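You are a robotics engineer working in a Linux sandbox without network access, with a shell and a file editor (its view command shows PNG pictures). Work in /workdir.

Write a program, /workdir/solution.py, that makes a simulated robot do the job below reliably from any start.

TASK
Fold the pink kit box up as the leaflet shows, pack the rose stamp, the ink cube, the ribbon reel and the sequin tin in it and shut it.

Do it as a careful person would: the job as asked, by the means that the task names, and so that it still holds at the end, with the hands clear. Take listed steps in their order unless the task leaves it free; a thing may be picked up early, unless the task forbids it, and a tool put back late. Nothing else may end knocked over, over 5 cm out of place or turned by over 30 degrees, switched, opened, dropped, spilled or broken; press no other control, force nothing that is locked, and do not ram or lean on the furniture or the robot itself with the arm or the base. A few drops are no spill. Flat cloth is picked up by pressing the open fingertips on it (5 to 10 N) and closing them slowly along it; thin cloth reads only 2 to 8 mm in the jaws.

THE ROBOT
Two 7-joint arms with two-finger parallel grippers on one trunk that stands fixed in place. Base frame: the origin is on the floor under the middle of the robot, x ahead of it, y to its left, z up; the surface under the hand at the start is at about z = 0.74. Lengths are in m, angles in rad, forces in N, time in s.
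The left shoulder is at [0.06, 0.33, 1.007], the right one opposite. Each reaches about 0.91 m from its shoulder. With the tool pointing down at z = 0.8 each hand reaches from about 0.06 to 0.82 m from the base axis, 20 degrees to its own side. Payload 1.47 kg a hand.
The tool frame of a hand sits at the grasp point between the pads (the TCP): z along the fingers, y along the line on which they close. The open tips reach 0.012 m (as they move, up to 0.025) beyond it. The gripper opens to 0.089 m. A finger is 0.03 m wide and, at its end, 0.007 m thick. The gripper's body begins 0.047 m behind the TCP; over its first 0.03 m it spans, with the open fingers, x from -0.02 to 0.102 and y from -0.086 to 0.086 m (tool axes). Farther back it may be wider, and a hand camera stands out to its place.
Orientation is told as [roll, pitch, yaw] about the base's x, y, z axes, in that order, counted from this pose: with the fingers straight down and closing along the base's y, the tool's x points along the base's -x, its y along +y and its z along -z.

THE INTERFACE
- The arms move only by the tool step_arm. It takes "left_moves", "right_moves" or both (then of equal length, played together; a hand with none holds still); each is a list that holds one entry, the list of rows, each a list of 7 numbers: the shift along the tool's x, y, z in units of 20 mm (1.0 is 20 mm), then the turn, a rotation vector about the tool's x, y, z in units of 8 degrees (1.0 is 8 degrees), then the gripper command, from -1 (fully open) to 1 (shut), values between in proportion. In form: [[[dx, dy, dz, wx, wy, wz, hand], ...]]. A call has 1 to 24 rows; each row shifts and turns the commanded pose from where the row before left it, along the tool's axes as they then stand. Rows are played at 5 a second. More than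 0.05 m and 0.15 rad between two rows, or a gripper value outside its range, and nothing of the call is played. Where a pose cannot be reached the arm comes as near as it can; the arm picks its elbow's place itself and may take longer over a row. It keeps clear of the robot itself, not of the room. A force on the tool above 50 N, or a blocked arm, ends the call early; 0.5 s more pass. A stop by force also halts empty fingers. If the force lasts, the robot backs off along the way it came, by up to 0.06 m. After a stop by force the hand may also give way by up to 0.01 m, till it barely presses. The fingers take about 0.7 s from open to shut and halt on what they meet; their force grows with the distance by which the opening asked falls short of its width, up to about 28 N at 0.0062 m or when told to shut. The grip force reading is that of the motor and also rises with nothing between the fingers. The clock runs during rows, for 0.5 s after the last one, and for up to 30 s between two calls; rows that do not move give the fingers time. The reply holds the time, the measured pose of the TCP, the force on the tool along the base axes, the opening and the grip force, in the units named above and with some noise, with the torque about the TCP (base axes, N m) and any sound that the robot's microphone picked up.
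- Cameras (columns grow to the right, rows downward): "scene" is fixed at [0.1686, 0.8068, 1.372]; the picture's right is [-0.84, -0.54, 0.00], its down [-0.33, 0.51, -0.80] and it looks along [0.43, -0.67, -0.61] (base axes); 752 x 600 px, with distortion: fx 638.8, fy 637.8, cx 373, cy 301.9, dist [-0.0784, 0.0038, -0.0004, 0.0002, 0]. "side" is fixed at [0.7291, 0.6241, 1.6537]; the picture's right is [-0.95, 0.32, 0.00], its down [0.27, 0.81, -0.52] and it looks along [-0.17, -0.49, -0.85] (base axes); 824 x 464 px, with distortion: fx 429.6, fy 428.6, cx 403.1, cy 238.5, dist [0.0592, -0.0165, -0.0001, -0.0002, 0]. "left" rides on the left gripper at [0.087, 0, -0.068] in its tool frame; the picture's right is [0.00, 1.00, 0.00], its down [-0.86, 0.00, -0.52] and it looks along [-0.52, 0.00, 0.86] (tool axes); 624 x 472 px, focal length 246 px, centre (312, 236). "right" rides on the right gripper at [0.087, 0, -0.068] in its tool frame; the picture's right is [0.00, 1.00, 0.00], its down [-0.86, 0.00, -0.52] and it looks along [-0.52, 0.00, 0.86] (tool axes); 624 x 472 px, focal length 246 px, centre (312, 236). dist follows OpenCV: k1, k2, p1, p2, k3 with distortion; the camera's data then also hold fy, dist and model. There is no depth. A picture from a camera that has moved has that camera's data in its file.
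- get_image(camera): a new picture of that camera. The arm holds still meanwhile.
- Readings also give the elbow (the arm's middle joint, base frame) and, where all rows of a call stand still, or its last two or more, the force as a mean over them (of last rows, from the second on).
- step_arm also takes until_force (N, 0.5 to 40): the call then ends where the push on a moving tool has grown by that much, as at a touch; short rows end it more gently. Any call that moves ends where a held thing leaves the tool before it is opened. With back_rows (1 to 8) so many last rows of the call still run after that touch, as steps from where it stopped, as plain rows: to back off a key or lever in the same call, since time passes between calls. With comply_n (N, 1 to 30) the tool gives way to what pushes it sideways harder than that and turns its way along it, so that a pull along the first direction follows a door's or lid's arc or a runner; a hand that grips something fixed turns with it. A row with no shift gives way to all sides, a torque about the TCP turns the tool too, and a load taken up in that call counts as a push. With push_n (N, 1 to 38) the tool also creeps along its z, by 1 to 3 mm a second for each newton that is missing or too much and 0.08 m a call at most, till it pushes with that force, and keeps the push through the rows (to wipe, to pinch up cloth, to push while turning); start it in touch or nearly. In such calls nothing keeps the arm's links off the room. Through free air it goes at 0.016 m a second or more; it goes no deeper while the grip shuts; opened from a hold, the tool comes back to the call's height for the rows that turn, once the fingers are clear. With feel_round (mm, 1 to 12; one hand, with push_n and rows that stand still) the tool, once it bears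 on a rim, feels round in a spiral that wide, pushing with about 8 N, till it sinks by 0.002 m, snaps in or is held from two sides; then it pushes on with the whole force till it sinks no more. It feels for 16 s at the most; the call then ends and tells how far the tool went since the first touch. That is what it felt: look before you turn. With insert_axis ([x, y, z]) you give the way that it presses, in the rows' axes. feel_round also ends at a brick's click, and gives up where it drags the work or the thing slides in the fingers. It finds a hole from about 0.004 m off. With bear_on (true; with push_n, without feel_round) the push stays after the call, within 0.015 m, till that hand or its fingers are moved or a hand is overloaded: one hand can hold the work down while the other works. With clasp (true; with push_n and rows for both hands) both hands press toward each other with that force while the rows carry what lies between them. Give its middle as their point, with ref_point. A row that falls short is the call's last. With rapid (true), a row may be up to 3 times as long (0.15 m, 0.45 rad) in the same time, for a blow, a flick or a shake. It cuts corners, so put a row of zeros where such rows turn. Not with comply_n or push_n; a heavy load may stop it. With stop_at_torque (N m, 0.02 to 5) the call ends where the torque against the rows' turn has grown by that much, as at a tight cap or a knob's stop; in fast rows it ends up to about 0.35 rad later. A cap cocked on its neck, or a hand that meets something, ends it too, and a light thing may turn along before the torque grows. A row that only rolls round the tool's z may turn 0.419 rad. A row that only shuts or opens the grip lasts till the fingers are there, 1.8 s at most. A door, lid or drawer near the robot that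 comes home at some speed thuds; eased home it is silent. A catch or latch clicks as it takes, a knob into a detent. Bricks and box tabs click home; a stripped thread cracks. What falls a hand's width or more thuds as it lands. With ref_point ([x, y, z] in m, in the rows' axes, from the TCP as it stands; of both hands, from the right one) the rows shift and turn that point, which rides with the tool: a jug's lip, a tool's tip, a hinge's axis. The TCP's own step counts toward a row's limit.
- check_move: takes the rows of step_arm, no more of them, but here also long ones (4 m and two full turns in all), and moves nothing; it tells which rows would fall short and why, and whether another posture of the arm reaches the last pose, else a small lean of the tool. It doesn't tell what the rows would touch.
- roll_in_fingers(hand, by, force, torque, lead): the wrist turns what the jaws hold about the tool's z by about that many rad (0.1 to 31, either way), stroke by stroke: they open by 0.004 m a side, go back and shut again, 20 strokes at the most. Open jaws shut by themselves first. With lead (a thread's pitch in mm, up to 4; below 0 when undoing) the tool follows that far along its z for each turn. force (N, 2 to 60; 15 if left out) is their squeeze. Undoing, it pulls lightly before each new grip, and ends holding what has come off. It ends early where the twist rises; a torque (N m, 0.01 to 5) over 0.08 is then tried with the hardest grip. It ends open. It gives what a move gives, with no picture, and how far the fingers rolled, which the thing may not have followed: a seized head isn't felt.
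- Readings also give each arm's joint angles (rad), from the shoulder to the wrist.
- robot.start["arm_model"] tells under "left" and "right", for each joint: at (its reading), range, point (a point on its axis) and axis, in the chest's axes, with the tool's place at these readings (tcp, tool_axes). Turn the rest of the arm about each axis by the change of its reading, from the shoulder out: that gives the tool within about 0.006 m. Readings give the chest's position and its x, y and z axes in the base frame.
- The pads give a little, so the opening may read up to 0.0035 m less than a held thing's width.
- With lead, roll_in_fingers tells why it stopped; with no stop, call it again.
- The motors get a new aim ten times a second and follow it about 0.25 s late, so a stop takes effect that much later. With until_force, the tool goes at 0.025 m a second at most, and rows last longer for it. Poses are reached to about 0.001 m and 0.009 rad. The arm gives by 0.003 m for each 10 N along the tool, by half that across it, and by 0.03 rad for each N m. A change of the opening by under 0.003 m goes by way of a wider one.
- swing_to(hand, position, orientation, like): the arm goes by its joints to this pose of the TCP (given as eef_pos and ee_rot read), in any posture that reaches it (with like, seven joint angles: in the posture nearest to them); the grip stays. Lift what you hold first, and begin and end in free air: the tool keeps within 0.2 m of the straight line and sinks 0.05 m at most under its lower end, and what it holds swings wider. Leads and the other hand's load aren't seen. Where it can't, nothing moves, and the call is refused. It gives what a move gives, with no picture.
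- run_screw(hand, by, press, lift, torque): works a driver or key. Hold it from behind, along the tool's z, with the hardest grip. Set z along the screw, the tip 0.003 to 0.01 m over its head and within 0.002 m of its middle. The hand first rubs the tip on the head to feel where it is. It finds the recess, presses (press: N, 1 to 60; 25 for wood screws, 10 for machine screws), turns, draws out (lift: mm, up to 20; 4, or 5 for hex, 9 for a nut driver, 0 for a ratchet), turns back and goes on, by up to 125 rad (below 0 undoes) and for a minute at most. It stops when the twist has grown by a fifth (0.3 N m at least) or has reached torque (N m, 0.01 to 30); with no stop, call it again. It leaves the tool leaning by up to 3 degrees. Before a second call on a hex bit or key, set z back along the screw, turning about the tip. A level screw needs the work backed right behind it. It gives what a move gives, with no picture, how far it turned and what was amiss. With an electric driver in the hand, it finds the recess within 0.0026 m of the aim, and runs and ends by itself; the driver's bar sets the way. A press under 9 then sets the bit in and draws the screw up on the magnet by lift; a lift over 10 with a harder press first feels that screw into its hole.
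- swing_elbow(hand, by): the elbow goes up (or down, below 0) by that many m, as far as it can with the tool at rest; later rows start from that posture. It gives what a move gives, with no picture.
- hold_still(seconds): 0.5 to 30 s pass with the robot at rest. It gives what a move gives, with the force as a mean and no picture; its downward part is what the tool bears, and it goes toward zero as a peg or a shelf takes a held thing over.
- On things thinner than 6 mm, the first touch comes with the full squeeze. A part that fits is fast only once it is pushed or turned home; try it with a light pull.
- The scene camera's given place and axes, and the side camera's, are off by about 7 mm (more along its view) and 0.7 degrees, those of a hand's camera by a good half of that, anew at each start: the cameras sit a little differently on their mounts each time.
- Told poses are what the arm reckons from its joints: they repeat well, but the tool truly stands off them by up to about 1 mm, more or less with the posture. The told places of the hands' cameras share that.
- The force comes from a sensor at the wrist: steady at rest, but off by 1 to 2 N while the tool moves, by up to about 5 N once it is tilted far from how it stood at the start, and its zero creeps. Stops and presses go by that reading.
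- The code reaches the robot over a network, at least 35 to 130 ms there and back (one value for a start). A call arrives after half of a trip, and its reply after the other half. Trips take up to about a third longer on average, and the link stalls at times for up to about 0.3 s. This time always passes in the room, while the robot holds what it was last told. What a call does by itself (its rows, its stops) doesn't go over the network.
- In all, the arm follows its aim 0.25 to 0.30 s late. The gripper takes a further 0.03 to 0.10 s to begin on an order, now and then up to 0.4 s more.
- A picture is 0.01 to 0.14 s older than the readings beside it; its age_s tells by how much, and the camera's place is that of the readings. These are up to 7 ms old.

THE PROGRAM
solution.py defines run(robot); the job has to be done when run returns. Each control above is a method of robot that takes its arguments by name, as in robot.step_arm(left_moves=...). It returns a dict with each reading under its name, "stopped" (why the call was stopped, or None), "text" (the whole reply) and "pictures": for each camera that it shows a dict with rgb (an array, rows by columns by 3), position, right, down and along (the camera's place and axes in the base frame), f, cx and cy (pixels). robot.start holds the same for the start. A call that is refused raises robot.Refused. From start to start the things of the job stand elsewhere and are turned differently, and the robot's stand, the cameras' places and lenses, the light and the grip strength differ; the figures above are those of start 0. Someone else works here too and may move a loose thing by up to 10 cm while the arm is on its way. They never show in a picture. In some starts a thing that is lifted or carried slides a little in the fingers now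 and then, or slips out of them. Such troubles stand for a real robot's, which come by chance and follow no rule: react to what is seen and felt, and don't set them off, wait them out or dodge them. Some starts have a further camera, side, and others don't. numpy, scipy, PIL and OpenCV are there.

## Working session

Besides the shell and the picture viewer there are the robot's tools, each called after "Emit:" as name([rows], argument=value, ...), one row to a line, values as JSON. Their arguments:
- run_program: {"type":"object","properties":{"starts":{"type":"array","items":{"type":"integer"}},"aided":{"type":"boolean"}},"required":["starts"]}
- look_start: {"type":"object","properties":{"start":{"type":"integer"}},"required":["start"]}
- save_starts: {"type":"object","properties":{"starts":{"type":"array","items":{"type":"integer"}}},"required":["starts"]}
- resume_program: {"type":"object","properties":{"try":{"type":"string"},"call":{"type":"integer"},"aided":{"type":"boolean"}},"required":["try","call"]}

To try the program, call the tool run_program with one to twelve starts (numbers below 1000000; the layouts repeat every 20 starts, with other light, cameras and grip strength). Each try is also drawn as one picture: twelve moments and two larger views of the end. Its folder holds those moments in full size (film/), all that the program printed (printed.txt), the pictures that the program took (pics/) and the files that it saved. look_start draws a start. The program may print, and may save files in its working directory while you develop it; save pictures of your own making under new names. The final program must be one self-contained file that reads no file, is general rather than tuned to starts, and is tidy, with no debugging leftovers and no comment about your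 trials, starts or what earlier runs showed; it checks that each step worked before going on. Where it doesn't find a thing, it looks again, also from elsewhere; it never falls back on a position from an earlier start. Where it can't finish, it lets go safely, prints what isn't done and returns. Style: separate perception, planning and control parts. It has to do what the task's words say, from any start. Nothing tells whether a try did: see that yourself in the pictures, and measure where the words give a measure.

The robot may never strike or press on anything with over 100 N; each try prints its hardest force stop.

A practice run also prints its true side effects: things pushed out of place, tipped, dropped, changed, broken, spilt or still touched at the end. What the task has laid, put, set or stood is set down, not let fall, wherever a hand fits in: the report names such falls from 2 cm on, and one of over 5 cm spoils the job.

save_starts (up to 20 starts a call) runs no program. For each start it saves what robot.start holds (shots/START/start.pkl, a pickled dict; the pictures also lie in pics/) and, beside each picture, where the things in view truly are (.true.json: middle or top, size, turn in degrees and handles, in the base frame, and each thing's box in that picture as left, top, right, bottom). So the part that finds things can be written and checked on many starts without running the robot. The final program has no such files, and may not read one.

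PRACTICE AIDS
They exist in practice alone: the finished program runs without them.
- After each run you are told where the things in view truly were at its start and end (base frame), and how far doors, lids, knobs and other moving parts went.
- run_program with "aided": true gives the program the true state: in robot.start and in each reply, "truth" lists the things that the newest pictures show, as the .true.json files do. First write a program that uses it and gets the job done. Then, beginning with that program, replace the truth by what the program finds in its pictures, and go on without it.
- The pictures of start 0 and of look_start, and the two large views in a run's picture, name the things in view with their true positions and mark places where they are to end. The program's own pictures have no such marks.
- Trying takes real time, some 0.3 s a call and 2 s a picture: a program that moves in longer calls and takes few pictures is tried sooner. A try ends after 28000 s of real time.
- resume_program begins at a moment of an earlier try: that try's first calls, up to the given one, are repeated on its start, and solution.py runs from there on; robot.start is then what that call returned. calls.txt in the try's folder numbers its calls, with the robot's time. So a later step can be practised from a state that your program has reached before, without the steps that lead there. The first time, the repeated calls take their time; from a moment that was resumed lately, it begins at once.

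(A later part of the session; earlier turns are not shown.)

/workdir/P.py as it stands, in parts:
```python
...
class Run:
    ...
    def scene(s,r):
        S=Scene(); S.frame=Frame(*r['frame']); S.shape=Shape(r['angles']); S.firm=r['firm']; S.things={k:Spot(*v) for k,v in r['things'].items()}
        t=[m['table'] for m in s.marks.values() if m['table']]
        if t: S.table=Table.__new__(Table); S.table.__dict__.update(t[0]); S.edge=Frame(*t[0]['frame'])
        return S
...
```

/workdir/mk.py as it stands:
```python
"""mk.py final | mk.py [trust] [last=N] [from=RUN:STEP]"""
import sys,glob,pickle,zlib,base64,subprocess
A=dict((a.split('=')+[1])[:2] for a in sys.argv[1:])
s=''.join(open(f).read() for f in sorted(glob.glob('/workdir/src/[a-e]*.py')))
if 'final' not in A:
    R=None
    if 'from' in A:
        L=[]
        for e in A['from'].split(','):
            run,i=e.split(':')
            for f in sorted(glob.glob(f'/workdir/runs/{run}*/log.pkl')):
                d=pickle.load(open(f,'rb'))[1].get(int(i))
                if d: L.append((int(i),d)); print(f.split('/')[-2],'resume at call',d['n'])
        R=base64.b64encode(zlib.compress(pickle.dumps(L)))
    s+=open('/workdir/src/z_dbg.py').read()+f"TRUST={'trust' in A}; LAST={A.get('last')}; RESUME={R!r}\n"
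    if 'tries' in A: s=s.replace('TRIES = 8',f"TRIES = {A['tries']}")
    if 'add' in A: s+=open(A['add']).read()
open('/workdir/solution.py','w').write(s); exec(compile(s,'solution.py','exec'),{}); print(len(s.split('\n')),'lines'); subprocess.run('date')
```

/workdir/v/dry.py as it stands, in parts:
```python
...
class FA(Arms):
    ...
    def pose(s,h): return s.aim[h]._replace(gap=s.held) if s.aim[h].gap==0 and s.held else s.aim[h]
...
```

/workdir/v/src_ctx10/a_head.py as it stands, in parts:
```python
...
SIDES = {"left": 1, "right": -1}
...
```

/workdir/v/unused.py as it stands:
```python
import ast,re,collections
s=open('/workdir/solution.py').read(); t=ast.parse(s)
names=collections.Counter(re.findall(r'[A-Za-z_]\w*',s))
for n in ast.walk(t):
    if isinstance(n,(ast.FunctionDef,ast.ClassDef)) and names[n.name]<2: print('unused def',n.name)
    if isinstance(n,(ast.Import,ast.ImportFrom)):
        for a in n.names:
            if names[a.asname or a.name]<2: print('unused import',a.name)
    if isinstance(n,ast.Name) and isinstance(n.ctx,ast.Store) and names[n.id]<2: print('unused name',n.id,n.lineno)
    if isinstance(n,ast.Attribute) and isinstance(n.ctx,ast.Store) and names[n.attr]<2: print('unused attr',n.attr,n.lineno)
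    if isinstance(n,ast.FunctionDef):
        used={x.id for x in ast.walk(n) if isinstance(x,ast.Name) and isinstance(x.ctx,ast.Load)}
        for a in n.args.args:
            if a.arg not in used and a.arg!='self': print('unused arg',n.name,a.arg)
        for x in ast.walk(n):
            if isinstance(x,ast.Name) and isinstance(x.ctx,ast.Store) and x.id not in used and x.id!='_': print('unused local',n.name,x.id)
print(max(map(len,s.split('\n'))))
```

View /workdir/v/a.png

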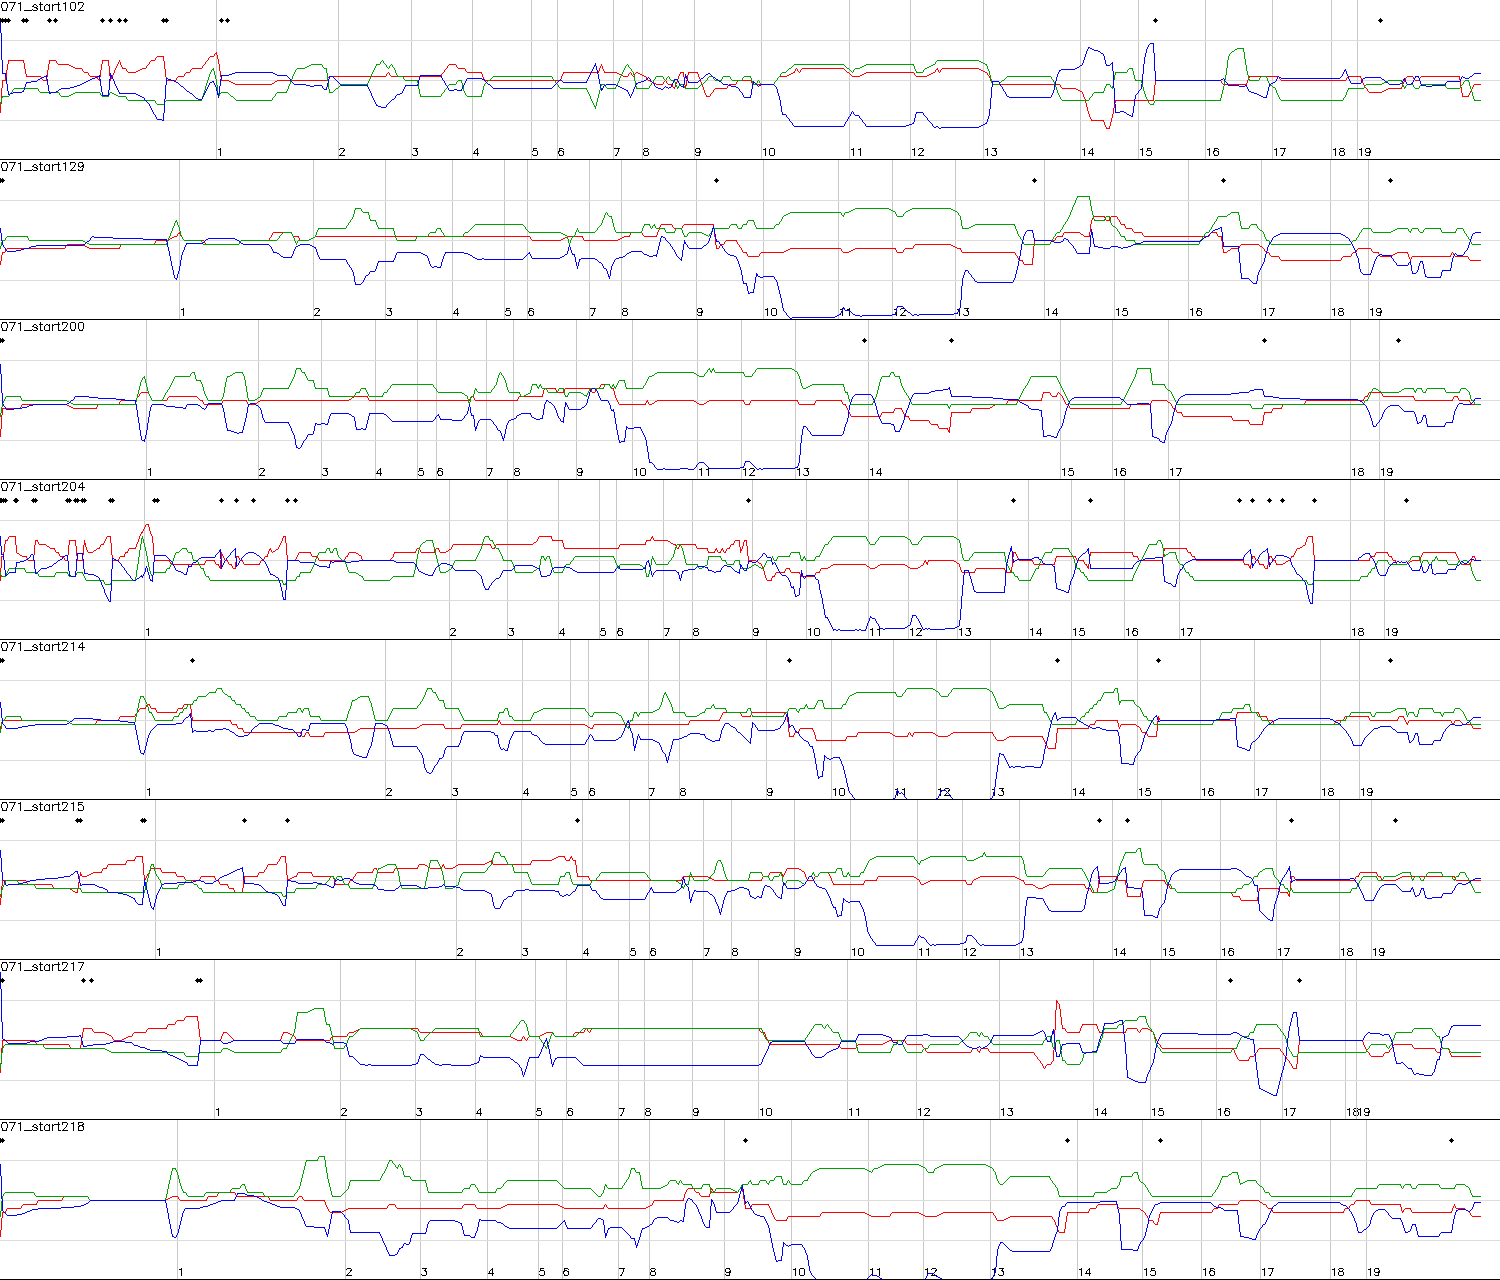

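```bash
cd /workdir && sed -n 436,460p runs/066_start200/calls.txt | cut -c1-170; cat runs/066_start200/printed.txt | head -5; grep -n "STEP 1[45]" runs/071_start200/log.txt
```

```text
436 729.4 s step_arm
437 729.4 s get_image
438 729.6 s get_image
439 731.9 s step_arm
440 733.0 s step_arm
441 735.0 s step_arm
442 736.4 s step_arm
443 737.8 s step_arm
444 737.9 s get_image
445 739.7 s step_arm
446 741.8 s step_arm
447 743.4 s step_arm
448 744.8 s step_arm
449 746.0 s step_arm
450 747.2 s step_arm
451 748.2 s step_arm
452 753.1 s step_arm
453 755.1 s step_arm
454 755.2 s get_image
455 756.5 s step_arm
456 757.5 s step_arm
457 758.5 s step_arm
458 759.6 s step_arm
459 762.8 s step_arm
460 764.8 s step_arm
Could not pack the ink cube: the ink cube is not where it was
Could not pack the ink cube: the hand cannot get at the ink cube
Could not pack the ink cube: the hand cannot get at the ink cube
Could not pack the ink cube: the hand cannot get at the ink cube
Could not pack the ink cube: the hand cannot get at the ink cube
360:STEP 14 pack the rose stamp call 420 t 701
453:STEP 15 pack the ink cube call 512 t 813
```

```bash
cd /workdir && cat > v/add_sync.py <<'EOF'
_restore=restore
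def restore(j,d):
    _restore(j,d); j.arms.aim={h:j.arms.pose(h) for h in SIDES}
EOF
./py mk.py from=071_start200:15 add=v/add_sync.py
```

```text
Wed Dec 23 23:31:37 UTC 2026
071_start200 resume at call 512
1804 lines
```

Emit:
resume_program(try="066_start200", call=454, aided=true)

```text
start 200: the program ran to its end; ended at 1141 s after 246 calls; force stops 0; side effects: none; picture: runs/072_start200/film.png
truly, at the start (base frame, m): pink kit box middle [0.524, 0.054, 0.741], turned -1.0 degrees; rose stamp middle [0.633, -0.256, 0.751], turned -27.0 degrees; pink kit box inside top [0.524, 0.055, 0.743], turned -1.0 degrees; ink cube middle [0.712, 0.473, 0.75], turned -23.0 degrees; ribbon reel middle [0.706, -0.349, 0.75], turned 157.0 degrees; sequin tin middle [0.699, 0.368, 0.751], turned -4.0 degrees; pink kit box lid middle [0.527, 0.278, 0.741], turned to 0.0 degrees (shut 90.0, open 0.0); pink kit box back wall middle [0.526, 0.168, 0.741], turned to -0.0 degrees (shut 90.0, open 0.0); pink kit box left lid wing middle [0.428, 0.283, 0.741], turned to 0.0 degrees (shut 90.0, open 0.0); pink kit box right lid wing middle [0.627, 0.28, 0.741], turned to 0.0 degrees (shut 90.0, open 0.0); pink kit box left back ear middle [0.416, 0.17, 0.741], turned to 0.0 degrees (shut 90.0, open 0.0); pink kit box right back ear middle [0.635, 0.166, 0.741], turned to 0.0 degrees (shut 90.0, open 0.0); pink kit box lid flap middle [0.529, 0.383, 0.741], turned to 0.0 degrees (shut 90.0, open 0.0); pink kit box inner wall middle [0.521, -0.118, 0.741], turned to -0.0 degrees (shut 90.0, open 0.0); pink kit box left front ear middle [0.412, -0.059, 0.741], turned to -0.0 degrees (shut 90.0, open 0.0); pink kit box wall top middle [0.521, -0.09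, 0.741], turned to -0.0 degrees (shut 90.0, open 0.0)
truly, at the end (base frame, m): pink kit box middle [0.5, -0.009, 0.741], turned 0.0 degrees; rose stamp middle [0.532, -0.037, 0.754], turned 0.0 degrees; pink kit box inside top [0.5, -0.008, 0.743], turned 0.0 degrees; ink cube middle [0.465, 0.027, 0.753], turned 89.0 degrees; ribbon reel middle [0.459, -0.035, 0.753], turned 157.0 degrees; sequin tin middle [0.534, 0.027, 0.754], turned -52.0 degrees; pink kit box wall top middle [0.5, -0.095, 0.793], turned to 84.0 degrees (shut 90.0, open 0.0); pink kit box front wall middle [0.5, -0.099, 0.767], turned to 89.5 degrees (shut 90.0, open 0.0); pink kit box inner wall middle [0.5, -0.092, 0.768], turned to 95.2 degrees (shut 90.0, open 0.0); pink kit box lid flap middle [0.5, -0.087, 0.772], turned to 87.8 degrees (shut 90.0, open 0.0); pink kit box left front ear middle [0.445, -0.095, 0.767], turned to 89.6 degrees (shut 90.0, open 0.0); pink kit box right front ear middle [0.555, -0.095, 0.767], turned to 89.6 degrees (shut 90.0, open 0.0); pink kit box back wall middle [0.5, 0.081, 0.767], turned to 87.9 degrees (shut 90.0, open 0.0); pink kit box left back ear middle [0.445, 0.077, 0.767], turned to 89.5 degrees (shut 90.0, open 0.0); pink kit box right back ear middle [0.556, 0.077, 0.767], turned to 89.5 degrees (shut 90.0, open 0.0); pink kit box lid middle [0.5, -0.003, 0.793], turned to 91.8 degrees (shut 90.0, open 0.0)
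truly, parts that move: pink kit box lid turns from 90 (shut) to 0 (open) degrees: 0 at the start, -0.4 to 92.1 on the way, 91.8 at the end; pink kit box back wall turns from 90 (shut) to 0 (open) degrees: -0 at the start, -0.2 to 90.5 on the way, 87.9 at the end; pink kit box left lid wing turns from 90 (shut) to 0 (open) degrees: 0 at the start, 0 to 155.5 on the way, 93.1 at the end; pink kit box right lid wing turns from 90 (shut) to 0 (open) degrees: 0 at the start, 0 to 158.6 on the way, 94.9 at the end; pink kit box left back ear turns from 90 (shut) to 0 (open) degrees: 0 at the start, -27.4 to 158.5 on the way, 89.5 at the end; pink kit box right back ear turns from 90 (shut) to 0 (open) degrees: 0 at the start, -25.8 to 158.5 on the way, 89.5 at the end; pink kit box lid flap turns from 90 (shut) to 0 (open) degrees: 0 at the start, 0 to 117.2 on the way, 87.8 at the end; pink kit box inner wall turns from 90 (shut) to 0 (open) degrees: -0 at the start, -0 to 101.9 on the way, 95.2 at the end
518 Could not pack the ink cube: the ink cube is not where it was
630 Could not pack the sequin tin: stopped in row 9 (left hand): the held thing left the tool; the commanded pose is now the measured one
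758 DONE t 1141
```

```bash
cd /workdir && grep -v "^ [0-9]* travel" runs/072_start200/log.txt | head -50 | cut -c1-170
```

```text
STEP 15 pack the ink cube call 512 t 0
 517 SWING right 80.1,-330.1,1303.7 off 0.1,-0.1,0.3
SPOT 518 ink cube no
PRINT 518 Could not pack the ink cube: the ink cube is not where it was
 519 let_go/lift l 191.7,481.5,110.7 g56.3/0 F-0.2,-0.4,0.4  
 524 SWING left 80.9,329.0,1304.0 off 0.1,0.2,-0.3
 525 search/look_around l -16.6,319.9,229.6 g88.3/0 F-0.1,-0.1,-0.1 r 5.9,-319.8,229.2 g88.3/0 F0.9,-0.3,-0.1  
 526 search/look_around l -16.6,319.9,229.6 g88.3/0 F-0.2,-0.0,0.0 r 5.9,-319.6,229.4 g89.0/0 F1.0,0.0,0.2  
 527 search/look_around l -16.4,319.8,229.6 g88.3/0 F0.0,0.0,0.0 r 5.7,-319.8,229.2 g88.3/0 F1.2,-0.3,0.2  
 528 search/look_around l -16.4,319.5,229.7 g88.3/0 F-0.3,-0.0,0.2 r 5.6,-319.8,229.2 g88.3/0 F0.8,-0.5,0.2  
 529 search/look_around l -16.4,319.6,229.7 g88.3/0 F-0.0,0.1,0.1 r 5.6,-319.8,229.4 g89.0/0 F1.0,-0.4,0.0  
 530 search/look_around l -16.4,319.7,229.7 g88.3/0 F-0.2,0.1,0.2 r 5.6,-319.4,229.2 g88.3/0 F1.2,-0.1,-0.2  
 531 search/look_around l -17.0,319.7,229.4 g88.3/0 F-0.1,-0.1,0.0 r 5.6,-320.0,229.5 g88.3/0 F0.7,0.1,0.3  
 532 search/look_around l -16.8,319.2,229.7 g88.3/0 F-0.1,-0.1,-0.1 r 5.7,-319.7,229.5 g88.3/0 F1.2,-0.3,-0.2  
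 533 search/look_around l -16.7,319.4,229.8 g88.3/0 F-0.1,0.1,0.3 r 5.7,-320.2,229.6 g89.0/0 F0.8,-0.4,0.0  
 534 search/look_around l -16.7,319.1,229.8 g88.3/0 F-0.3,-0.1,0.2 r 5.7,-319.7,229.4 g88.3/0 F0.7,-0.6,0.2  
 535 search/look_around l -16.6,319.4,229.8 g88.3/0 F-0.3,-0.1,0.0 r 5.8,-320.1,229.4 g88.3/0 F1.4,-0.3,0.2  
 536 search/look_around l -16.5,319.6,229.7 g88.3/0 F0.0,0.0,0.2 r 5.8,-319.8,229.3 g88.3/0 F1.4,-0.3,0.2  
 537 search/look_around l -16.5,319.6,229.7 g88.3/0 F-0.2,0.1,0.2 r 5.8,-319.7,229.3 g88.3/0 F1.3,-0.2,0.0  
 540 search/look_around l -16.5,319.7,229.7 g88.3/0 F-0.3,-0.1,0.2 r 5.8,-319.8,229.4 g88.3/0 F1.1,-0.5,0.2  
 541 search/look_around l -16.5,319.8,229.6 g88.3/0 F-0.2,-0.2,0.2 r 5.8,-319.4,229.5 g89.0/0 F1.1,-0.2,0.3  
 542 search/look_around l -16.4,319.8,229.6 g88.3/0 F0.1,0.0,0.3 r 6.0,-319.9,229.3 g88.3/0 F0.8,-0.3,-0.1  
 543 search/look_around l -16.4,320.1,229.7 g88.3/0 F-0.3,-0.1,0.0 r 5.8,-319.7,229.5 g89.0/0 F1.3,-0.7,0.1  
 544 search/look_around l -16.5,319.7,229.7 g88.3/0 F-0.1,-0.1,0.0 r 5.6,-320.0,229.3 g88.3/0 F1.5,-0.1,0.2  
 545 search/look_around l -17.2,319.3,229.8 g88.3/0 F0.0,0.0,0.2 r 5.6,-320.2,229.4 g88.3/0 F1.3,-0.1,0.7  
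 546 search/look_around l -17.3,319.4,229.9 g88.3/0 F-0.2,0.1,0.1 r 5.6,-320.1,229.4 g88.3/0 F1.2,-0.3,0.3  
 549 search/look_around l -17.2,319.3,229.9 g88.3/0 F0.1,-0.1,-0.1 r 5.5,-320.1,229.4 g88.3/0 F0.8,-0.3,0.0  
 550 search/look_around l -16.9,319.2,229.9 g88.3/0 F-0.1,-0.0,0.2 r 5.5,-320.1,229.5 g88.3/0 F0.8,-0.8,-0.1  
 551 search/look_around l -16.8,319.3,229.9 g88.3/0 F-0.1,0.1,0.4 r 5.2,-320.3,229.7 g89.0/0 F1.2,-0.3,0.3  
 552 search/look_around l -16.7,319.4,229.9 g88.3/0 F-0.3,-0.0,0.1 r 6.2,-320.0,229.4 g88.3/0 F1.7,-0.2,-0.1  
 553 search/look_around l -16.7,319.6,229.9 g88.3/0 F-0.1,-0.0,0.2 r 6.1,-319.8,229.5 g88.3/0 F0.9,-0.3,0.1  
 554 search/look_around l -16.7,319.7,230.0 g88.3/0 F-0.4,0.1,0.0 r 5.5,-320.5,229.4 g88.3/0 F1.2,-0.3,0.1  
 555 search/look_around l -16.8,319.6,230.0 g88.3/0 F-0.2,-0.0,0.2 r 5.9,-319.9,229.4 g88.3/0 F1.5,-0.5,0.2  
 556 search/look_around l -16.8,319.7,230.0 g88.3/0 F-0.2,-0.0,0.2 r 5.9,-320.0,229.5 g88.3/0 F1.5,-0.5,0.1  
FIT 558 500.1,-6.0,-0.1 q0.99 err 0.1,1.0,-0.1 
SPOT 558 rose stamp 531.9,-35.1 err -0.1,-0.1 2
SPOT 558 ink cube 736.0,410.5 err 2.0,0.5 0
SPOT 558 ribbon reel 708.0,-349.0 err 2.0,0.0 0
SPOT 558 sequin tin 700.5,366.5 err 1.5,-1.5 0
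SPOT 565 ink cube 734.5,411.0 err 0.5,1.0 -0
 566 pack/move_thing l 234.5,417.1,44.4 g44.5/0 F0.1,-0.2,0.1  
 567 pack/move_thing l 234.7,417.5,16.7 g44.5/0 F-0.3,-0.0,-0.1  
 568 move_thing/grip l 235.0,418.1,15.9 g33.9/28 F-0.1,-0.1,0.1  
 569 move_thing/carry l 182.6,273.3,93.5 g33.9/28 F0.0,-0.4,-0.2  RS=89 LBE=84 RBE=84
 570 move_thing/carry l 167.1,34.6,23.9 g33.9/28 F0.2,0.2,0.1  
 571 move_thing/carry l -37.4,33.4,61.4 g33.9/28 F-0.2,-0.1,0.2  LS=89
FIT 573 499.6,-7.8,0.0 q1.00 err -0.4,-0.8,0.0 
 574 move_thing/carry l -37.6,33.0,61.4 g33.9/28 F-0.2,0.1,0.0  
 575 set_down/touch l -38.0,33.4,26.5 g33.9/28 F0.0,0.1,0.2  
 576 set_down/touch l -37.3,33.0,18.9 g33.9/28 F-0.1,-0.2,0.9  
```

```bash
cd /workdir && cp v/add_sync.py v/add_block.py && cat >> v/add_block.py <<'EOF'
_pg=plan_grasp
def plan_grasp(scene,name):
    a,b=scene.things['ink cube'].place,scene.things['sequin tin'].place
    return None if name=='ink cube' and np.linalg.norm(a-b)<62 else _pg(scene,name)
EOF
./py mk.py from=071_start200:15 add=v/add_block.py last=18
```

```text
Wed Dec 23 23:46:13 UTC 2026
071_start200 resume at call 512
1808 lines
```

Emit:
resume_program(try="066_start200", call=454, aided=true)

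```text
start 200: the program ran to its end; ended at 969 s after 140 calls; force stops 0; side effects: none; picture: runs/073_start200/film.png
truly, at the start (base frame, m): pink kit box middle [0.524, 0.054, 0.741], turned -1.0 degrees; rose stamp middle [0.633, -0.256, 0.751], turned -27.0 degrees; pink kit box inside top [0.524, 0.055, 0.743], turned -1.0 degrees; ink cube middle [0.712, 0.473, 0.75], turned -23.0 degrees; ribbon reel middle [0.706, -0.349, 0.75], turned 157.0 degrees; sequin tin middle [0.699, 0.368, 0.751], turned -4.0 degrees; pink kit box lid middle [0.527, 0.278, 0.741], turned to 0.0 degrees (shut 90.0, open 0.0); pink kit box back wall middle [0.526, 0.168, 0.741], turned to -0.0 degrees (shut 90.0, open 0.0); pink kit box left lid wing middle [0.428, 0.283, 0.741], turned to 0.0 degrees (shut 90.0, open 0.0); pink kit box right lid wing middle [0.627, 0.28, 0.741], turned to 0.0 degrees (shut 90.0, open 0.0); pink kit box left back ear middle [0.416, 0.17, 0.741], turned to 0.0 degrees (shut 90.0, open 0.0); pink kit box right back ear middle [0.635, 0.166, 0.741], turned to 0.0 degrees (shut 90.0, open 0.0); pink kit box lid flap middle [0.529, 0.383, 0.741], turned to 0.0 degrees (shut 90.0, open 0.0); pink kit box inner wall middle [0.521, -0.118, 0.741], turned to -0.0 degrees (shut 90.0, open 0.0); pink kit box left front ear middle [0.412, -0.059, 0.741], turned to -0.0 degrees (shut 90.0, open 0.0); pink kit box wall top middle [0.521, -0.09, 0.741], turned to -0.0 degrees (shut 90.0, open 0.0)
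truly, at the end (base frame, m): pink kit box middle [0.5, -0.007, 0.741], turned 0.0 degrees; rose stamp middle [0.532, -0.035, 0.754], turned 0.0 degrees; pink kit box inside top [0.5, -0.006, 0.743], turned 0.0 degrees; ink cube middle [0.462, 0.026, 0.753], turned -180.0 degrees; ribbon reel middle [0.458, -0.034, 0.753], turned 157.0 degrees; sequin tin middle [0.534, 0.028, 0.754], turned -48.0 degrees; pink kit box right back ear middle [0.556, 0.081, 0.768], turned to 84.2 degrees (shut 90.0, open 0.0); pink kit box right side middle [0.584, -0.007, 0.767], turned to 88.9 degrees (shut 90.0, open 0.0); pink kit box back wall middle [0.5, 0.103, 0.756], turned to 33.9 degrees (shut 90.0, open 0.0); pink kit box left back ear middle [0.444, 0.081, 0.768], turned to 83.9 degrees (shut 90.0, open 0.0); pink kit box wall top middle [0.5, -0.093, 0.793], turned to 83.9 degrees (shut 90.0, open 0.0); pink kit box inner wall middle [0.5, -0.09, 0.768], turned to 95.3 degrees (shut 90.0, open 0.0); pink kit box right front ear middle [0.555, -0.093, 0.768], turned to 89.6 degrees (shut 90.0, open 0.0); pink kit box left side middle [0.415, -0.007, 0.767], turned to 88.9 degrees (shut 90.0, open 0.0); pink kit box front wall middle [0.5, -0.097, 0.767], turned to 89.5 degrees (shut 90.0, open 0.0); pink kit box right lid wing middle [0.578, 0.187, 0.834], turned to 93.7 degrees (shut 90.0, open 0.0)
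truly, parts that move: pink kit box lid turns from 90 (shut) to 0 (open) degrees: 0 at the start, -1.1 to 0 on the way, -1.1 at the end; pink kit box back wall turns from 90 (shut) to 0 (open) degrees: -0 at the start, -0 to 37.1 on the way, 33.9 at the end; pink kit box left lid wing turns from 90 (shut) to 0 (open) degrees: 0 at the start, 0 to 93.1 on the way, 93.1 at the end; pink kit box right lid wing turns from 90 (shut) to 0 (open) degrees: 0 at the start, 0 to 95 on the way, 93.7 at the end; pink kit box left back ear turns from 90 (shut) to 0 (open) degrees: 0 at the start, 0 to 83.9 on the way, 83.9 at the end; pink kit box right back ear turns from 90 (shut) to 0 (open) degrees: 0 at the start, 0 to 84.5 on the way, 84.2 at the end; pink kit box lid flap turns from 90 (shut) to 0 (open) degrees: 0 at the start, 0 to 39.7 on the way, 39.7 at the end; pink kit box inner wall turns from 90 (shut) to 0 (open) degrees: -0 at the start, -0 to 95.3 on the way, 95.3 at the end
518 Could not pack the ink cube: the ink cube is not where it was
652 DONE t 969
```

```bash
cd /workdir && grep -v "^ [0-9]* travel\|look_around" runs/073_start200/log.txt | head -60 | cut -c1-130
```

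```text
STEP 15 pack the ink cube call 512 t 0
 517 SWING right 80.1,-328.9,1304.1 off 0.2,0.3,0.6
SPOT 518 ink cube no
PRINT 518 Could not pack the ink cube: the ink cube is not where it was
 519 let_go/lift l 191.5,481.3,110.3 g56.3/0 F-0.4,-0.1,0.1  
 524 SWING left 80.1,329.1,1304.1 off -0.2,0.1,0.0
FIT 559 500.1,-6.0,0.0 q0.99 err 0.1,1.0,0.0 
SPOT 559 rose stamp 531.9,-35.1 err -0.1,-0.1 -3
SPOT 559 ink cube 735.5,410.5 err 1.5,0.5 -0
SPOT 559 ribbon reel 708.0,-349.0 err 2.0,0.0 0
SPOT 559 sequin tin 701.0,366.5 err 2.0,-1.5 0
SPOT 564 sequin tin 698.5,369.5 err -0.5,1.5 0
 565 set_aside/move_thing l 198.7,376.3,37.0 g62.7/0 F-0.1,0.1,-0.1  
 566 set_aside/move_thing l 198.5,376.3,8.2 g62.7/0 F-0.1,0.0,0.0  
 567 move_thing/grip l 198.9,376.3,5.6 g40.0/28 F0.0,0.0,0.1  
 568 move_thing/carry l 176.1,359.1,25.2 g40.0/28 F-0.0,-0.2,-0.3  
 569 set_down/touch l 176.4,358.8,17.2 g40.0/27 F-0.2,0.0,0.0  
 570 set_down/touch l 177.1,358.9,5.9 g40.0/28 F0.2,-0.1,0.3  
 571 set_down/grip l 177.1,358.9,6.8 g47.7/0 F-0.1,-0.1,0.0  
 572 move_thing/lift l 176.0,358.9,85.1 g47.7/0 F-0.1,-0.2,-0.3  
SPOT 573 sequin tin 675.0,353.0 err -1.0,1.0 0
SPOT 579 ink cube 734.0,410.0 err 0.0,0.0 0
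 580 pack/move_thing l 232.9,416.1,44.5 g55.7/0 F0.1,-0.6,0.2  
 581 pack/move_thing l 232.7,416.4,16.3 g55.7/0 F-0.0,-0.1,0.3  
 582 move_thing/grip l 234.5,415.6,14.2 g33.9/28 F-0.0,-0.5,0.3  
 583 move_thing/carry l 234.3,289.3,23.8 g33.9/28 F-0.2,-0.4,0.1  
 584 move_thing/carry l 200.3,20.2,24.3 g33.9/28 F0.3,-0.2,0.4  BW=34 RS=89 LBE=84
 585 move_thing/carry l -38.7,34.6,61.2 g33.9/28 F0.1,-0.2,-0.1  LS=89
FIT 587 499.7,-8.0,-0.1 q1.00 err -0.3,-1.0,-0.1 
 588 move_thing/carry l -39.0,34.5,61.3 g33.9/28 F0.1,-0.1,0.2  
 589 set_down/touch l -39.0,34.9,26.0 g33.9/28 F0.1,0.1,-0.2  
 590 set_down/touch l -37.9,34.2,17.2 g33.9/28 F-0.1,-0.0,0.7  
 591 set_down/grip l -37.4,34.3,17.8 g42.2/0 F-0.2,0.1,0.1  
 592 move_thing/lift l -37.8,34.3,85.1 g42.2/0 F0.4,0.2,-0.1  
SPOT 593 ink cube 462.3,26.6 err 0.3,0.6 0
STEP 16 pack the ribbon reel call 593 t 872
 600 SWING left 78.8,330.1,1303.9 off -0.4,0.1,0.1
SPOT 613 ribbon reel 706.0,-349.0 err 0.0,0.0 0
 614 pack/move_thing r 205.2,-340.3,36.4 g72.0/0 F1.1,-0.4,-0.1  
 615 pack/move_thing r 206.0,-340.2,8.1 g72.0/0 F1.0,-0.8,0.5  
 616 move_thing/grip r 206.1,-340.1,4.2 g49.6/28 F0.9,-0.6,0.7  
 617 move_thing/carry r 193.1,-324.0,24.2 g49.6/28 F1.2,-0.5,0.5  
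 618 move_thing/carry r -41.2,-25.4,41.9 g49.6/28 F1.2,0.0,0.5  
FIT 620 499.5,-8.4,-0.2 q1.00 err -0.5,-1.4,-0.2 
 621 move_thing/carry r -41.2,-25.5,25.2 g49.6/28 F1.4,-0.5,0.2  
 622 set_down/touch r -41.1,-25.5,15.8 g49.6/28 F1.3,-0.4,-0.2  
 623 set_down/touch r -42.0,-25.0,7.5 g49.6/28 F1.3,-0.1,0.4  
 624 set_down/grip r -42.0,-25.0,8.8 g57.6/0 F0.9,-0.4,0.2  
 625 move_thing/lift r -41.8,-24.8,85.3 g57.6/0 F1.3,-0.5,0.0  
SPOT 626 ribbon reel 457.9,-33.7 err -0.1,0.3 0
STEP 17 pack the sequin tin call 626 t 927
SPOT 639 sequin tin 676.0,353.5 err 0.0,1.5 0
 640 pack/move_thing l 175.6,362.1,37.8 g63.4/0 F0.1,0.1,0.5  
 641 pack/move_thing l 174.7,362.4,9.2 g63.4/0 F0.0,0.0,0.3  
 642 move_thing/grip l 174.8,362.4,5.6 g40.0/28 F0.0,0.0,0.2  
 643 move_thing/carry l 174.8,217.5,24.5 g40.0/28 F-0.3,0.4,0.1  
 644 move_thing/carry l 35.3,36.1,71.5 g40.0/28 F-0.1,-0.0,0.1  
FIT 646 499.8,-7.9,-0.1 q0.99 err -0.2,-0.9,-0.1 
 647 move_thing/carry l 35.5,35.7,24.4 g40.0/28 F-0.3,0.2,0.1  
 648 set_down/touch l 35.9,35.7,17.3 g40.0/27 F-0.3,-0.0,-0.1  
```

```bash
cd /workdir; cat v/jumps.py; ./py v/jumps.py 2>&1 | tail -60 | cut -c1-160
```

```text
import glob,pickle,numpy as np,sys
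for d in sorted(glob.glob('/workdir/runs/*/log.pkl')):
    if len(sys.argv)>1 and d.split('/')[-2]<sys.argv[1]: continue
    log,marks=pickle.load(open(d,'rb'))
    last={}; out=[]
    for r in log:
        for n,t in r['T'].items():
            if n in('pink kit box','rose stamp','ink cube','ribbon reel','sequin tin'):
                c=1000*np.array(t['centre'][:2])
                if n in last and np.linalg.norm(c-last[n][0])>12:
                    b=1000*np.array(r['T']['pink kit box']['centre'][:2])
                    st=max([i for i,m in marks.items() if m['n']<=r['n']])
                    if n=='pink kit box' or np.abs(c-b).max()>80: out.append(f"{n.split()[-1]} s{st} c{last[n][2]}-{r['n']} {np.linalg.norm(c-last[n][0]):.0f}mm {t['yaw']-last[n][1]:.0f}d")
                last[n]=(c,t['yaw'],r['n'])
    if out: print(d.split('/')[-2],'|'.join(out))
044_start45 cube s1 c33-42 210mm -1d|box s1 c50-57 61mm 14d|box s1 c61-68 16mm 7d|box s2 c72-79 12mm 3d
044_start47 cube s1 c33-42 78mm -1d|box s1 c50-57 59mm -2d
047_start40 stamp s1 c33-42 31mm 7d|box s2 c50-59 74mm 2d
047_start43 box s2 c34-43 34mm -2d
047_start49 cube s1 c34-43 32mm 1d|box s2 c51-60 42mm 7d
047_start50 cube s1 c33-42 27mm 0d|box s2 c50-59 109mm -12d
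047_start57 cube s1 c33-42 57mm -2d|box s2 c51-60 129mm 353d
047_start59 stamp s1 c33-42 163mm 2d|cube s1 c49-58 27mm 2d|box s2 c66-75 129mm 0d|cube s16 c339-358 47mm 6d
057_start63 box s2 c34-43 32mm -2d
057_start69 cube s1 c34-43 31mm 1d|box s2 c51-60 42mm 7d
057_start70 cube s1 c33-42 26mm -1d|box s2 c50-59 110mm -12d
057_start73 stamp s1 c33-42 42mm -4d|box s1 c50-69 134mm -28d
057_start77 cube s1 c30-33 76mm 0d|cube s1 c36-45 18mm 1d|box s2 c54-63 131mm 353d
059_start61 stamp s1 c63-72 97mm 4d|box s2 c83-92 67mm -28d
059_start64 stamp s1 c65-74 73mm 6d|tin s1 c82-91 217mm 0d|box s2 c100-109 105mm 11d
059_start74 stamp s1 c74-83 21mm 0d|reel s1 c104-113 49mm -1d|box s1 c129-139 80mm 18d|box s2 c145-157 18mm 1d
059_start75 reel s1 c71-80 55mm -1d|box s2 c91-104 59mm 18d|box s8 c215-248 18mm 0d
059_start88 tin s1 c64-75 301mm -61d|box s2 c84-93 85mm 8d|stamp s14 c334-359 116mm 52d|stamp s14 c359-363 74mm 0d|stamp s14 c369-395 222mm -330d
059_start97 cube s1 c69-78 57mm -2d|box s2 c88-98 129mm 353d
063_start100 stamp s1 c83-93 82mm 8d|stamp s1 c98-107 26mm -1d|box s2 c123-135 73mm 1d
063_start102 tin s1 c77-86 40mm 0d|box s2 c95-104 104mm 12d|box s6 c226-234 14mm -8d
063_start105 cube s1 c77-86 211mm 0d|box s2 c95-104 59mm 25d|cube s15 c434-474 426mm 0d
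063_start106 stamp s1 c81-90 101mm -2d|box s2 c100-110 110mm -14d|reel s16 c413-425 89mm -4d
063_start107 stamp s1 c88-97 29mm 1d|cube s1 c110-119 75mm 0d|box s2 c130-140 70mm 3d|cube s15 c447-481 401mm -26d|tin s18 c528-567 333mm -46d
063_start111 stamp s1 c74-83 26mm 2d|cube s1 c92-101 146mm -1d|box s1 c112-121 156mm -3d
063_start112 reel s1 c82-88 53mm 1d|reel s1 c92-101 101mm 0d|box s2 c114-124 97mm -10d|cube s15 c414-451 388mm 0d|tin s17 c496-534 423mm 0d
063_start115 reel s1 c90-99 55mm -1d|box s2 c116-129 58mm 16d
063_start116 tin s1 c74-99 76mm -1d|tin s1 c107-116 78mm 0d|box s2 c125-134 82mm 14d
063_start118 stamp s1 c93-102 62mm -2d|box s2 c117-127 109mm -22d
063_start119 stamp s1 c76-85 146mm 61d|cube s1 c94-103 26mm 0d|box s2 c112-121 130mm 0d
065_start102 tin s1 c69-73 57mm -15d|tin s1 c76-85 48mm 0d|box s2 c94-103 104mm 12d
065_start105 cube s1 c75-84 210mm 1d|box s2 c93-102 59mm 26d|reel s16 c403-437 260mm 0d
065_start107 stamp s1 c81-87 98mm -2d|cube s1 c113-122 75mm 0d|box s2 c133-143 70mm 3d
065_start111 cube s1 c76-85 146mm -1d|box s1 c96-105 157mm -3d
065_start112 reel s1 c91-100 98mm 0d|box s2 c112-122 98mm -9d|stamp s14 c386-391 99mm 6d
065_start119 stamp s1 c75-84 145mm 60d|cube s1 c92-101 26mm -1d|box s2 c110-119 130mm 0d
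065_start123 box s2 c87-99 32mm -1d|reel s16 c402-411 75mm 0d
065_start129 cube s1 c82-91 49mm 0d|box s2 c104-115 41mm 7d
065_start130 cube s1 c84-93 24mm 0d|box s2 c105-117 110mm -12d
065_start133 stamp s1 c82-91 44mm 0d|box s2 c102-111 130mm -29d|tin s17 c439-450 80mm -10d
067_start214 stamp s1 c119-128 20mm -3d|reel s1 c228-237 48mm 0d
067_start215 reel s1 c80-89 54mm -1d|box s2 c100-110 59mm 18d
067_start217 cube s1 c75-84 57mm -2d|box s2 c95-104 129mm 354d|reel s16 c387-395 84mm -7d
071_start102 tin s1 c89-98 42mm 0d|box s2 c110-120 104mm 12d
071_start129 cube s1 c90-99 49mm 1d|box s2 c117-130 33mm 7d
071_start200 stamp s1 c90-99 31mm 0d|box s2 c116-128 63mm 0d|stamp s14 c429-490 33mm 12d|tin s17 c576-633 26mm 9d
071_start204 stamp s1 c100-159 17mm 5d|stamp s1 c176-185 56mm 0d|tin s1 c203-212 215mm 4d|box s2 c230-243 103mm 12d
071_start214 stamp s1 c104-113 22mm 0d|reel s1 c146-155 48mm 0d|box s2 c177-190 96mm 21d
071_start215 reel s1 c84-93 74mm 5d|reel s1 c155-164 112mm 0d|box s1 c182-195 50mm 16d|box s2 c202-215 15mm 1d
071_start217 cube s1 c90-99 58mm -1d|box s2 c113-123 130mm 353d
071_start218 stamp s1 c92-101 63mm -1d|box s2 c126-138 109mm -22d
072_start200 tin s17 c625-680 34mm -3d
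073_start200 tin s15 c564-573 28mm 1d
```

```bash
cd /workdir && ./py mk.py final && ./py v/unused.py && cp solution.py v/final_074.py && rm -rf v/src_ctx12 && cp -r src v/src_ctx12 && grep -n "truth\|open(\|print(" solution.py
```

```text
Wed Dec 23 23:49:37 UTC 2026
1714 lines
142
1700:            print(f"Could not {what}: {failure}")
1711:            print("Not done: " + "; ".join(what for what, _ in steps[number:]) + ".")
1713:    print("The box is folded, packed and shut.")
```

Emit:
run_program(starts=[222,223,225,227,229,230,231,232,233,239])

```text
start 222: the program ran to its end; ended at 948 s after 508 calls; force stops 0; side effects: none; picture: runs/074_start222/film.png
truly, at the start (base frame, m): pink kit box middle [0.489, -0.114, 0.741], turned -11.0 degrees; rose stamp middle [0.367, -0.418, 0.751], turned -129.0 degrees; pink kit box inside top [0.489, -0.113, 0.743], turned -11.0 degrees; ink cube middle [0.622, 0.267, 0.75], turned -94.0 degrees; ribbon reel middle [0.7, -0.311, 0.75], turned 133.0 degrees; sequin tin middle [0.45, 0.303, 0.751], turned 160.0 degrees; pink kit box left lid wing middle [0.433, 0.128, 0.741], turned to 0.0 degrees (shut 90.0, open 0.0); pink kit box inner wall middle [0.457, -0.284, 0.741], turned to -0.0 degrees (shut 90.0, open 0.0); pink kit box wall top middle [0.462, -0.256, 0.741], turned to -0.0 degrees (shut 90.0, open 0.0); pink kit box lid middle [0.53, 0.106, 0.741], turned to 0.0 degrees (shut 90.0, open 0.0); pink kit box front wall middle [0.468, -0.227, 0.741], turned to -0.0 degrees (shut 90.0, open 0.0); pink kit box lid flap middle [0.55, 0.209, 0.741], turned to 0.0 degrees (shut 90.0, open 0.0); pink kit box left back ear middle [0.402, 0.018, 0.741], turned to 0.0 degrees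 (shut 90.0, open 0.0); pink kit box left front ear middle [0.36, -0.207, 0.741], turned to -0.0 degrees (shut 90.0, open 0.0); pink kit box back wall middle [0.51, -0.002, 0.741], turned to -0.0 degrees (shut 90.0, open 0.0); pink kit box right front ear middle [0.575, -0.248, 0.741], turned to -0.0 degrees (shut 90.0, open 0.0)
truly, at the end (base frame, m): pink kit box middle [0.394, -0.085, 0.741], turned 0.0 degrees; rose stamp middle [0.426, -0.115, 0.754], turned 180.0 degrees; pink kit box inside top [0.394, -0.084, 0.743], turned 0.0 degrees; ink cube middle [0.353, -0.046, 0.753], turned -1.0 degrees; ribbon reel middle [0.356, -0.111, 0.753], turned 133.0 degrees; sequin tin middle [0.428, -0.054, 0.754], turned 159.0 degrees; pink kit box wall top middle [0.393, -0.171, 0.793], turned to 87.2 degrees (shut 90.0, open 0.0); pink kit box front wall middle [0.393, -0.175, 0.767], turned to 89.4 degrees (shut 90.0, open 0.0); pink kit box lid flap middle [0.393, -0.164, 0.772], turned to 88.7 degrees (shut 90.0, open 0.0); pink kit box inner wall middle [0.393, -0.168, 0.768], turned to 92.0 degrees (shut 90.0, open 0.0); pink kit box right front ear middle [0.448, -0.172, 0.767], turned to 89.6 degrees (shut 90.0, open 0.0); pink kit box left front ear middle [0.338, -0.171, 0.767], turned to 89.6 degrees (shut 90.0, open 0.0); wild rose die middle [0.454, 0.493, 0.776], turned -65.0 degrees; heart die middle [0.529, 0.495, 0.776], turned -117.0 degrees; pink kit box lid middle [0.394, -0.079, 0.793], turned to 91.1 degrees (shut 90.0, open 0.0); pink kit box right lid wing middle [0.472, -0.083, 0.773], turned to 94.0 degrees (shut 90.0, open 0.0)
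truly, parts that move: pink kit box left lid wing turns from 90 (shut) to 0 (open) degrees: 0 at the start, 0 to 152 on the way, 90.8 at the end; pink kit box inner wall turns from 90 (shut) to 0 (open) degrees: -0 at the start, -0 to 100.2 on the way, 92 at the end; pink kit box wall top turns from 90 (shut) to 0 (open) degrees: -0 at the start, -0.8 to 96.6 on the way, 87.2 at the end; pink kit box lid turns from 90 (shut) to 0 (open) degrees: 0 at the start, -0.5 to 91.1 on the way, 91.1 at the end; pink kit box front wall turns from 90 (shut) to 0 (open) degrees: -0 at the start, -0.1 to 90.8 on the way, 89.4 at the end; pink kit box lid flap turns from 90 (shut) to 0 (open) degrees: 0 at the start, 0 to 118.2 on the way, 88.7 at the end; pink kit box left back ear turns from 90 (shut) to 0 (open) degrees: 0 at the start, -27.9 to 159.7 on the way, 89.5 at the end; pink kit box left front ear turns from 90 (shut) to 0 (open) degrees: -0 at the start, -27.9 to 159.3 on the way, 89.6 at the end
The box is folded, packed and shut.

start 223: the program ran to its end; ended at 905 s after 490 calls; force stops 0; side effects: none; picture: runs/074_start223/film.png
truly, at the start (base frame, m): pink kit box middle [0.52, -0.098, 0.741], turned 2.0 degrees; rose stamp middle [0.61, -0.37, 0.751], turned -9.0 degrees; pink kit box inside top [0.52, -0.097, 0.743], turned 2.0 degrees; ink cube middle [0.5, 0.326, 0.75], turned -72.0 degrees; ribbon reel middle [0.579, -0.473, 0.75], turned -74.0 degrees; sequin tin middle [0.689, 0.215, 0.751], turned -61.0 degrees; pink kit box left front ear middle [0.415, -0.217, 0.741], turned to -0.0 degrees (shut 90.0, open 0.0); pink kit box inner wall middle [0.527, -0.27, 0.741], turned to -0.0 degrees (shut 90.0, open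 0.0); pink kit box wall top middle [0.526, -0.242, 0.741], turned to -0.0 degrees (shut 90.0, open 0.0); pink kit box left lid wing middle [0.413, 0.125, 0.741], turned to 0.0 degrees (shut 90.0, open 0.0); pink kit box lid middle [0.512, 0.126, 0.741], turned to 0.0 degrees (shut 90.0, open 0.0); pink kit box front wall middle [0.525, -0.213, 0.741], turned to -0.0 degrees (shut 90.0, open 0.0); pink kit box left back ear middle [0.407, 0.012, 0.741], turned to 0.0 degrees (shut 90.0, open 0.0); pink kit box back wall middle [0.516, 0.016, 0.741], turned to -0.0 degrees (shut 90.0, open 0.0); pink kit box lid flap middle [0.508, 0.231, 0.741], turned to 0.0 degrees (shut 90.0, open 0.0); pink kit box right lid wing middle [0.611, 0.133, 0.741], turned to 0.0 degrees (shut 90.0, open 0.0)
truly, at the end (base frame, m): pink kit box middle [0.499, -0.086, 0.741], turned 0.0 degrees; rose stamp middle [0.534, -0.116, 0.754], turned 0.0 degrees; pink kit box inside top [0.499, -0.084, 0.743], turned 0.0 degrees; ink cube middle [0.455, -0.05, 0.753], turned -90.0 degrees; sequin tin middle [0.531, -0.052, 0.754], turned 60.0 degrees; pink kit box wall top middle [0.5, -0.172, 0.793], turned to 83.7 degrees (shut 90.0, open 0.0); pink kit box front wall middle [0.5, -0.176, 0.767], turned to 89.5 degrees (shut 90.0, open 0.0); pink kit box lid flap middle [0.5, -0.165, 0.772], turned to 88.9 degrees (shut 90.0, open 0.0); pink kit box inner wall middle [0.5, -0.168, 0.768], turned to 95.6 degrees (shut 90.0, open 0.0); pink kit box left front ear middle [0.445, -0.173, 0.767], turned to 89.6 degrees (shut 90.0, open 0.0); pink kit box right front ear middle [0.555, -0.172, 0.767], turned to 89.6 degrees (shut 90.0, open 0.0); pink kit box lid middle [0.499, -0.08, 0.793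], turned to 90.9 degrees (shut 90.0, open 0.0); wild rose die middle [0.554, 0.543, 0.776], turned -65.0 degrees; pink kit box left lid wing middle [0.419, -0.084, 0.773], turned to 88.8 degrees (shut 90.0, open 0.0); pink kit box right lid wing middle [0.578, -0.083, 0.773], turned to 92.1 degrees (shut 90.0, open 0.0); pink kit box left side middle [0.415, -0.087, 0.767], turned to 89.2 degrees (shut 90.0, open 0.0)
truly, parts that move: pink kit box left front ear turns from 90 (shut) to 0 (open) degrees: -0 at the start, -22.7 to 158.5 on the way, 89.6 at the end; pink kit box inner wall turns from 90 (shut) to 0 (open) degrees: -0 at the start, -0 to 100.5 on the way, 95.6 at the end; pink kit box wall top turns from 90 (shut) to 0 (open) degrees: -0 at the start, -0.8 to 96.5 on the way, 83.7 at the end; pink kit box left lid wing turns from 90 (shut) to 0 (open) degrees: 0 at the start, 0 to 148.7 on the way, 88.8 at the end; pink kit box lid turns from 90 (shut) to 0 (open) degrees: 0 at the start, -0.4 to 90.9 on the way, 90.9 at the end; pink kit box front wall turns from 90 (shut) to 0 (open) degrees: -0 at the start, -0.1 to 91 on the way, 89.5 at the end; pink kit box left back ear turns from 90 (shut) to 0 (open) degrees: 0 at the start, -22.7 to 159.6 on the way, 89.5 at the end; pink kit box back wall turns from 90 (shut) to 0 (open) degrees: -0 at the start, -0.2 to 90.5 on the way, 88.8 at the end
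The box is folded, packed and shut.

start 225: the program ran to its end; ended at 927 s after 527 calls; force stops 0; side effects: none; picture: runs/074_start225/film.png
truly, at the start (base frame, m): pink kit box middle [0.435, -0.121, 0.741], turned -25.0 degrees; rose stamp middle [0.609, -0.454, 0.751], turned 131.0 degrees; pink kit box inside top [0.435, -0.119, 0.743], turned -25.0 degrees; ink cube middle [0.354, 0.136, 0.75], turned 129.0 degrees; ribbon reel middle [0.752, -0.273, 0.75], turned -61.0 degrees; sequin tin middle [0.516, 0.325, 0.751], turned -57.0 degrees; pink kit box left lid wing middle [0.439, 0.128, 0.741], turned to 0.0 degrees (shut 90.0, open 0.0); pink kit box lid middle [0.528, 0.083, 0.741], turned to 0.0 degrees (shut 90.0, open 0.0); pink kit box left back ear middle [0.383, 0.029, 0.741], turned to 0.0 degrees (shut 90.0, open 0.0); pink kit box back wall middle [0.482, -0.016, 0.741], turned to -0.0 degrees (shut 90.0, open 0.0); pink kit box lid flap middle [0.571, 0.179, 0.741], turned to 0.0 degrees (shut 90.0, open 0.0); pink kit box inner wall middle [0.363, -0.277, 0.741], turned to 0.0 degrees (shut 90.0, open 0.0); pink kit box wall top middle [0.375, -0.251, 0.741], turned to -0.0 degrees (shut 90.0, open 0.0); pink kit box front wall middle [0.387, -0.225, 0.741], turned to -0.0 degrees (shut 90.0, open 0.0); pink kit box right lid wing middle [0.62, 0.045, 0.741], turned to 0.0 degrees (shut 90.0, open 0.0); pink kit box right front ear middle [0.487, -0.271, 0.741], turned to -0.0 degrees (shut 90.0, open 0.0)
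truly, at the end (base frame, m): pink kit box middle [0.395, -0.086, 0.741], turned 1.0 degrees; rose stamp middle [0.43, -0.117, 0.754], turned -179.0 degrees; pink kit box inside top [0.394, -0.085, 0.743], turned 1.0 degrees; ink cube middle [0.353, -0.048, 0.753], turned 91.0 degrees; ribbon reel middle [0.355, -0.113, 0.753], turned -60.0 degrees; sequin tin middle [0.428, -0.054, 0.754], turned -57.0 degrees; pink kit box wall top middle [0.396, -0.172, 0.793], turned to 84.6 degrees (shut 90.0, open 0.0); pink kit box front wall middle [0.396, -0.176, 0.767], turned to 89.5 degrees (shut 90.0, open 0.0); pink kit box lid flap middle [0.396, -0.164, 0.772], turned to 87.9 degrees (shut 90.0, open 0.0); pink kit box inner wall middle [0.396, -0.169, 0.768], turned to 94.6 degrees (shut 90.0, open 0.0); pink kit box left front ear middle [0.341, -0.173, 0.767], turned to 89.6 degrees (shut 90.0, open 0.0); pink kit box right front ear middle [0.451, -0.171, 0.767], turned to 89.6 degrees (shut 90.0, open 0.0); pink kit box lid middle [0.394, -0.08, 0.793], turned to 91.8 degrees (shut 90.0, open 0.0); wild rose die middle [0.454, 0.543, 0.776], turned -65.0 degrees; pink kit box left lid wing middle [0.316, -0.084, 0.773], turned to 92.0 degrees (shut 90.0, open 0.0); pink kit box right lid wing middle [0.473, -0.082, 0.773], turned to 91.5 degrees (shut 90.0, open 0.0)
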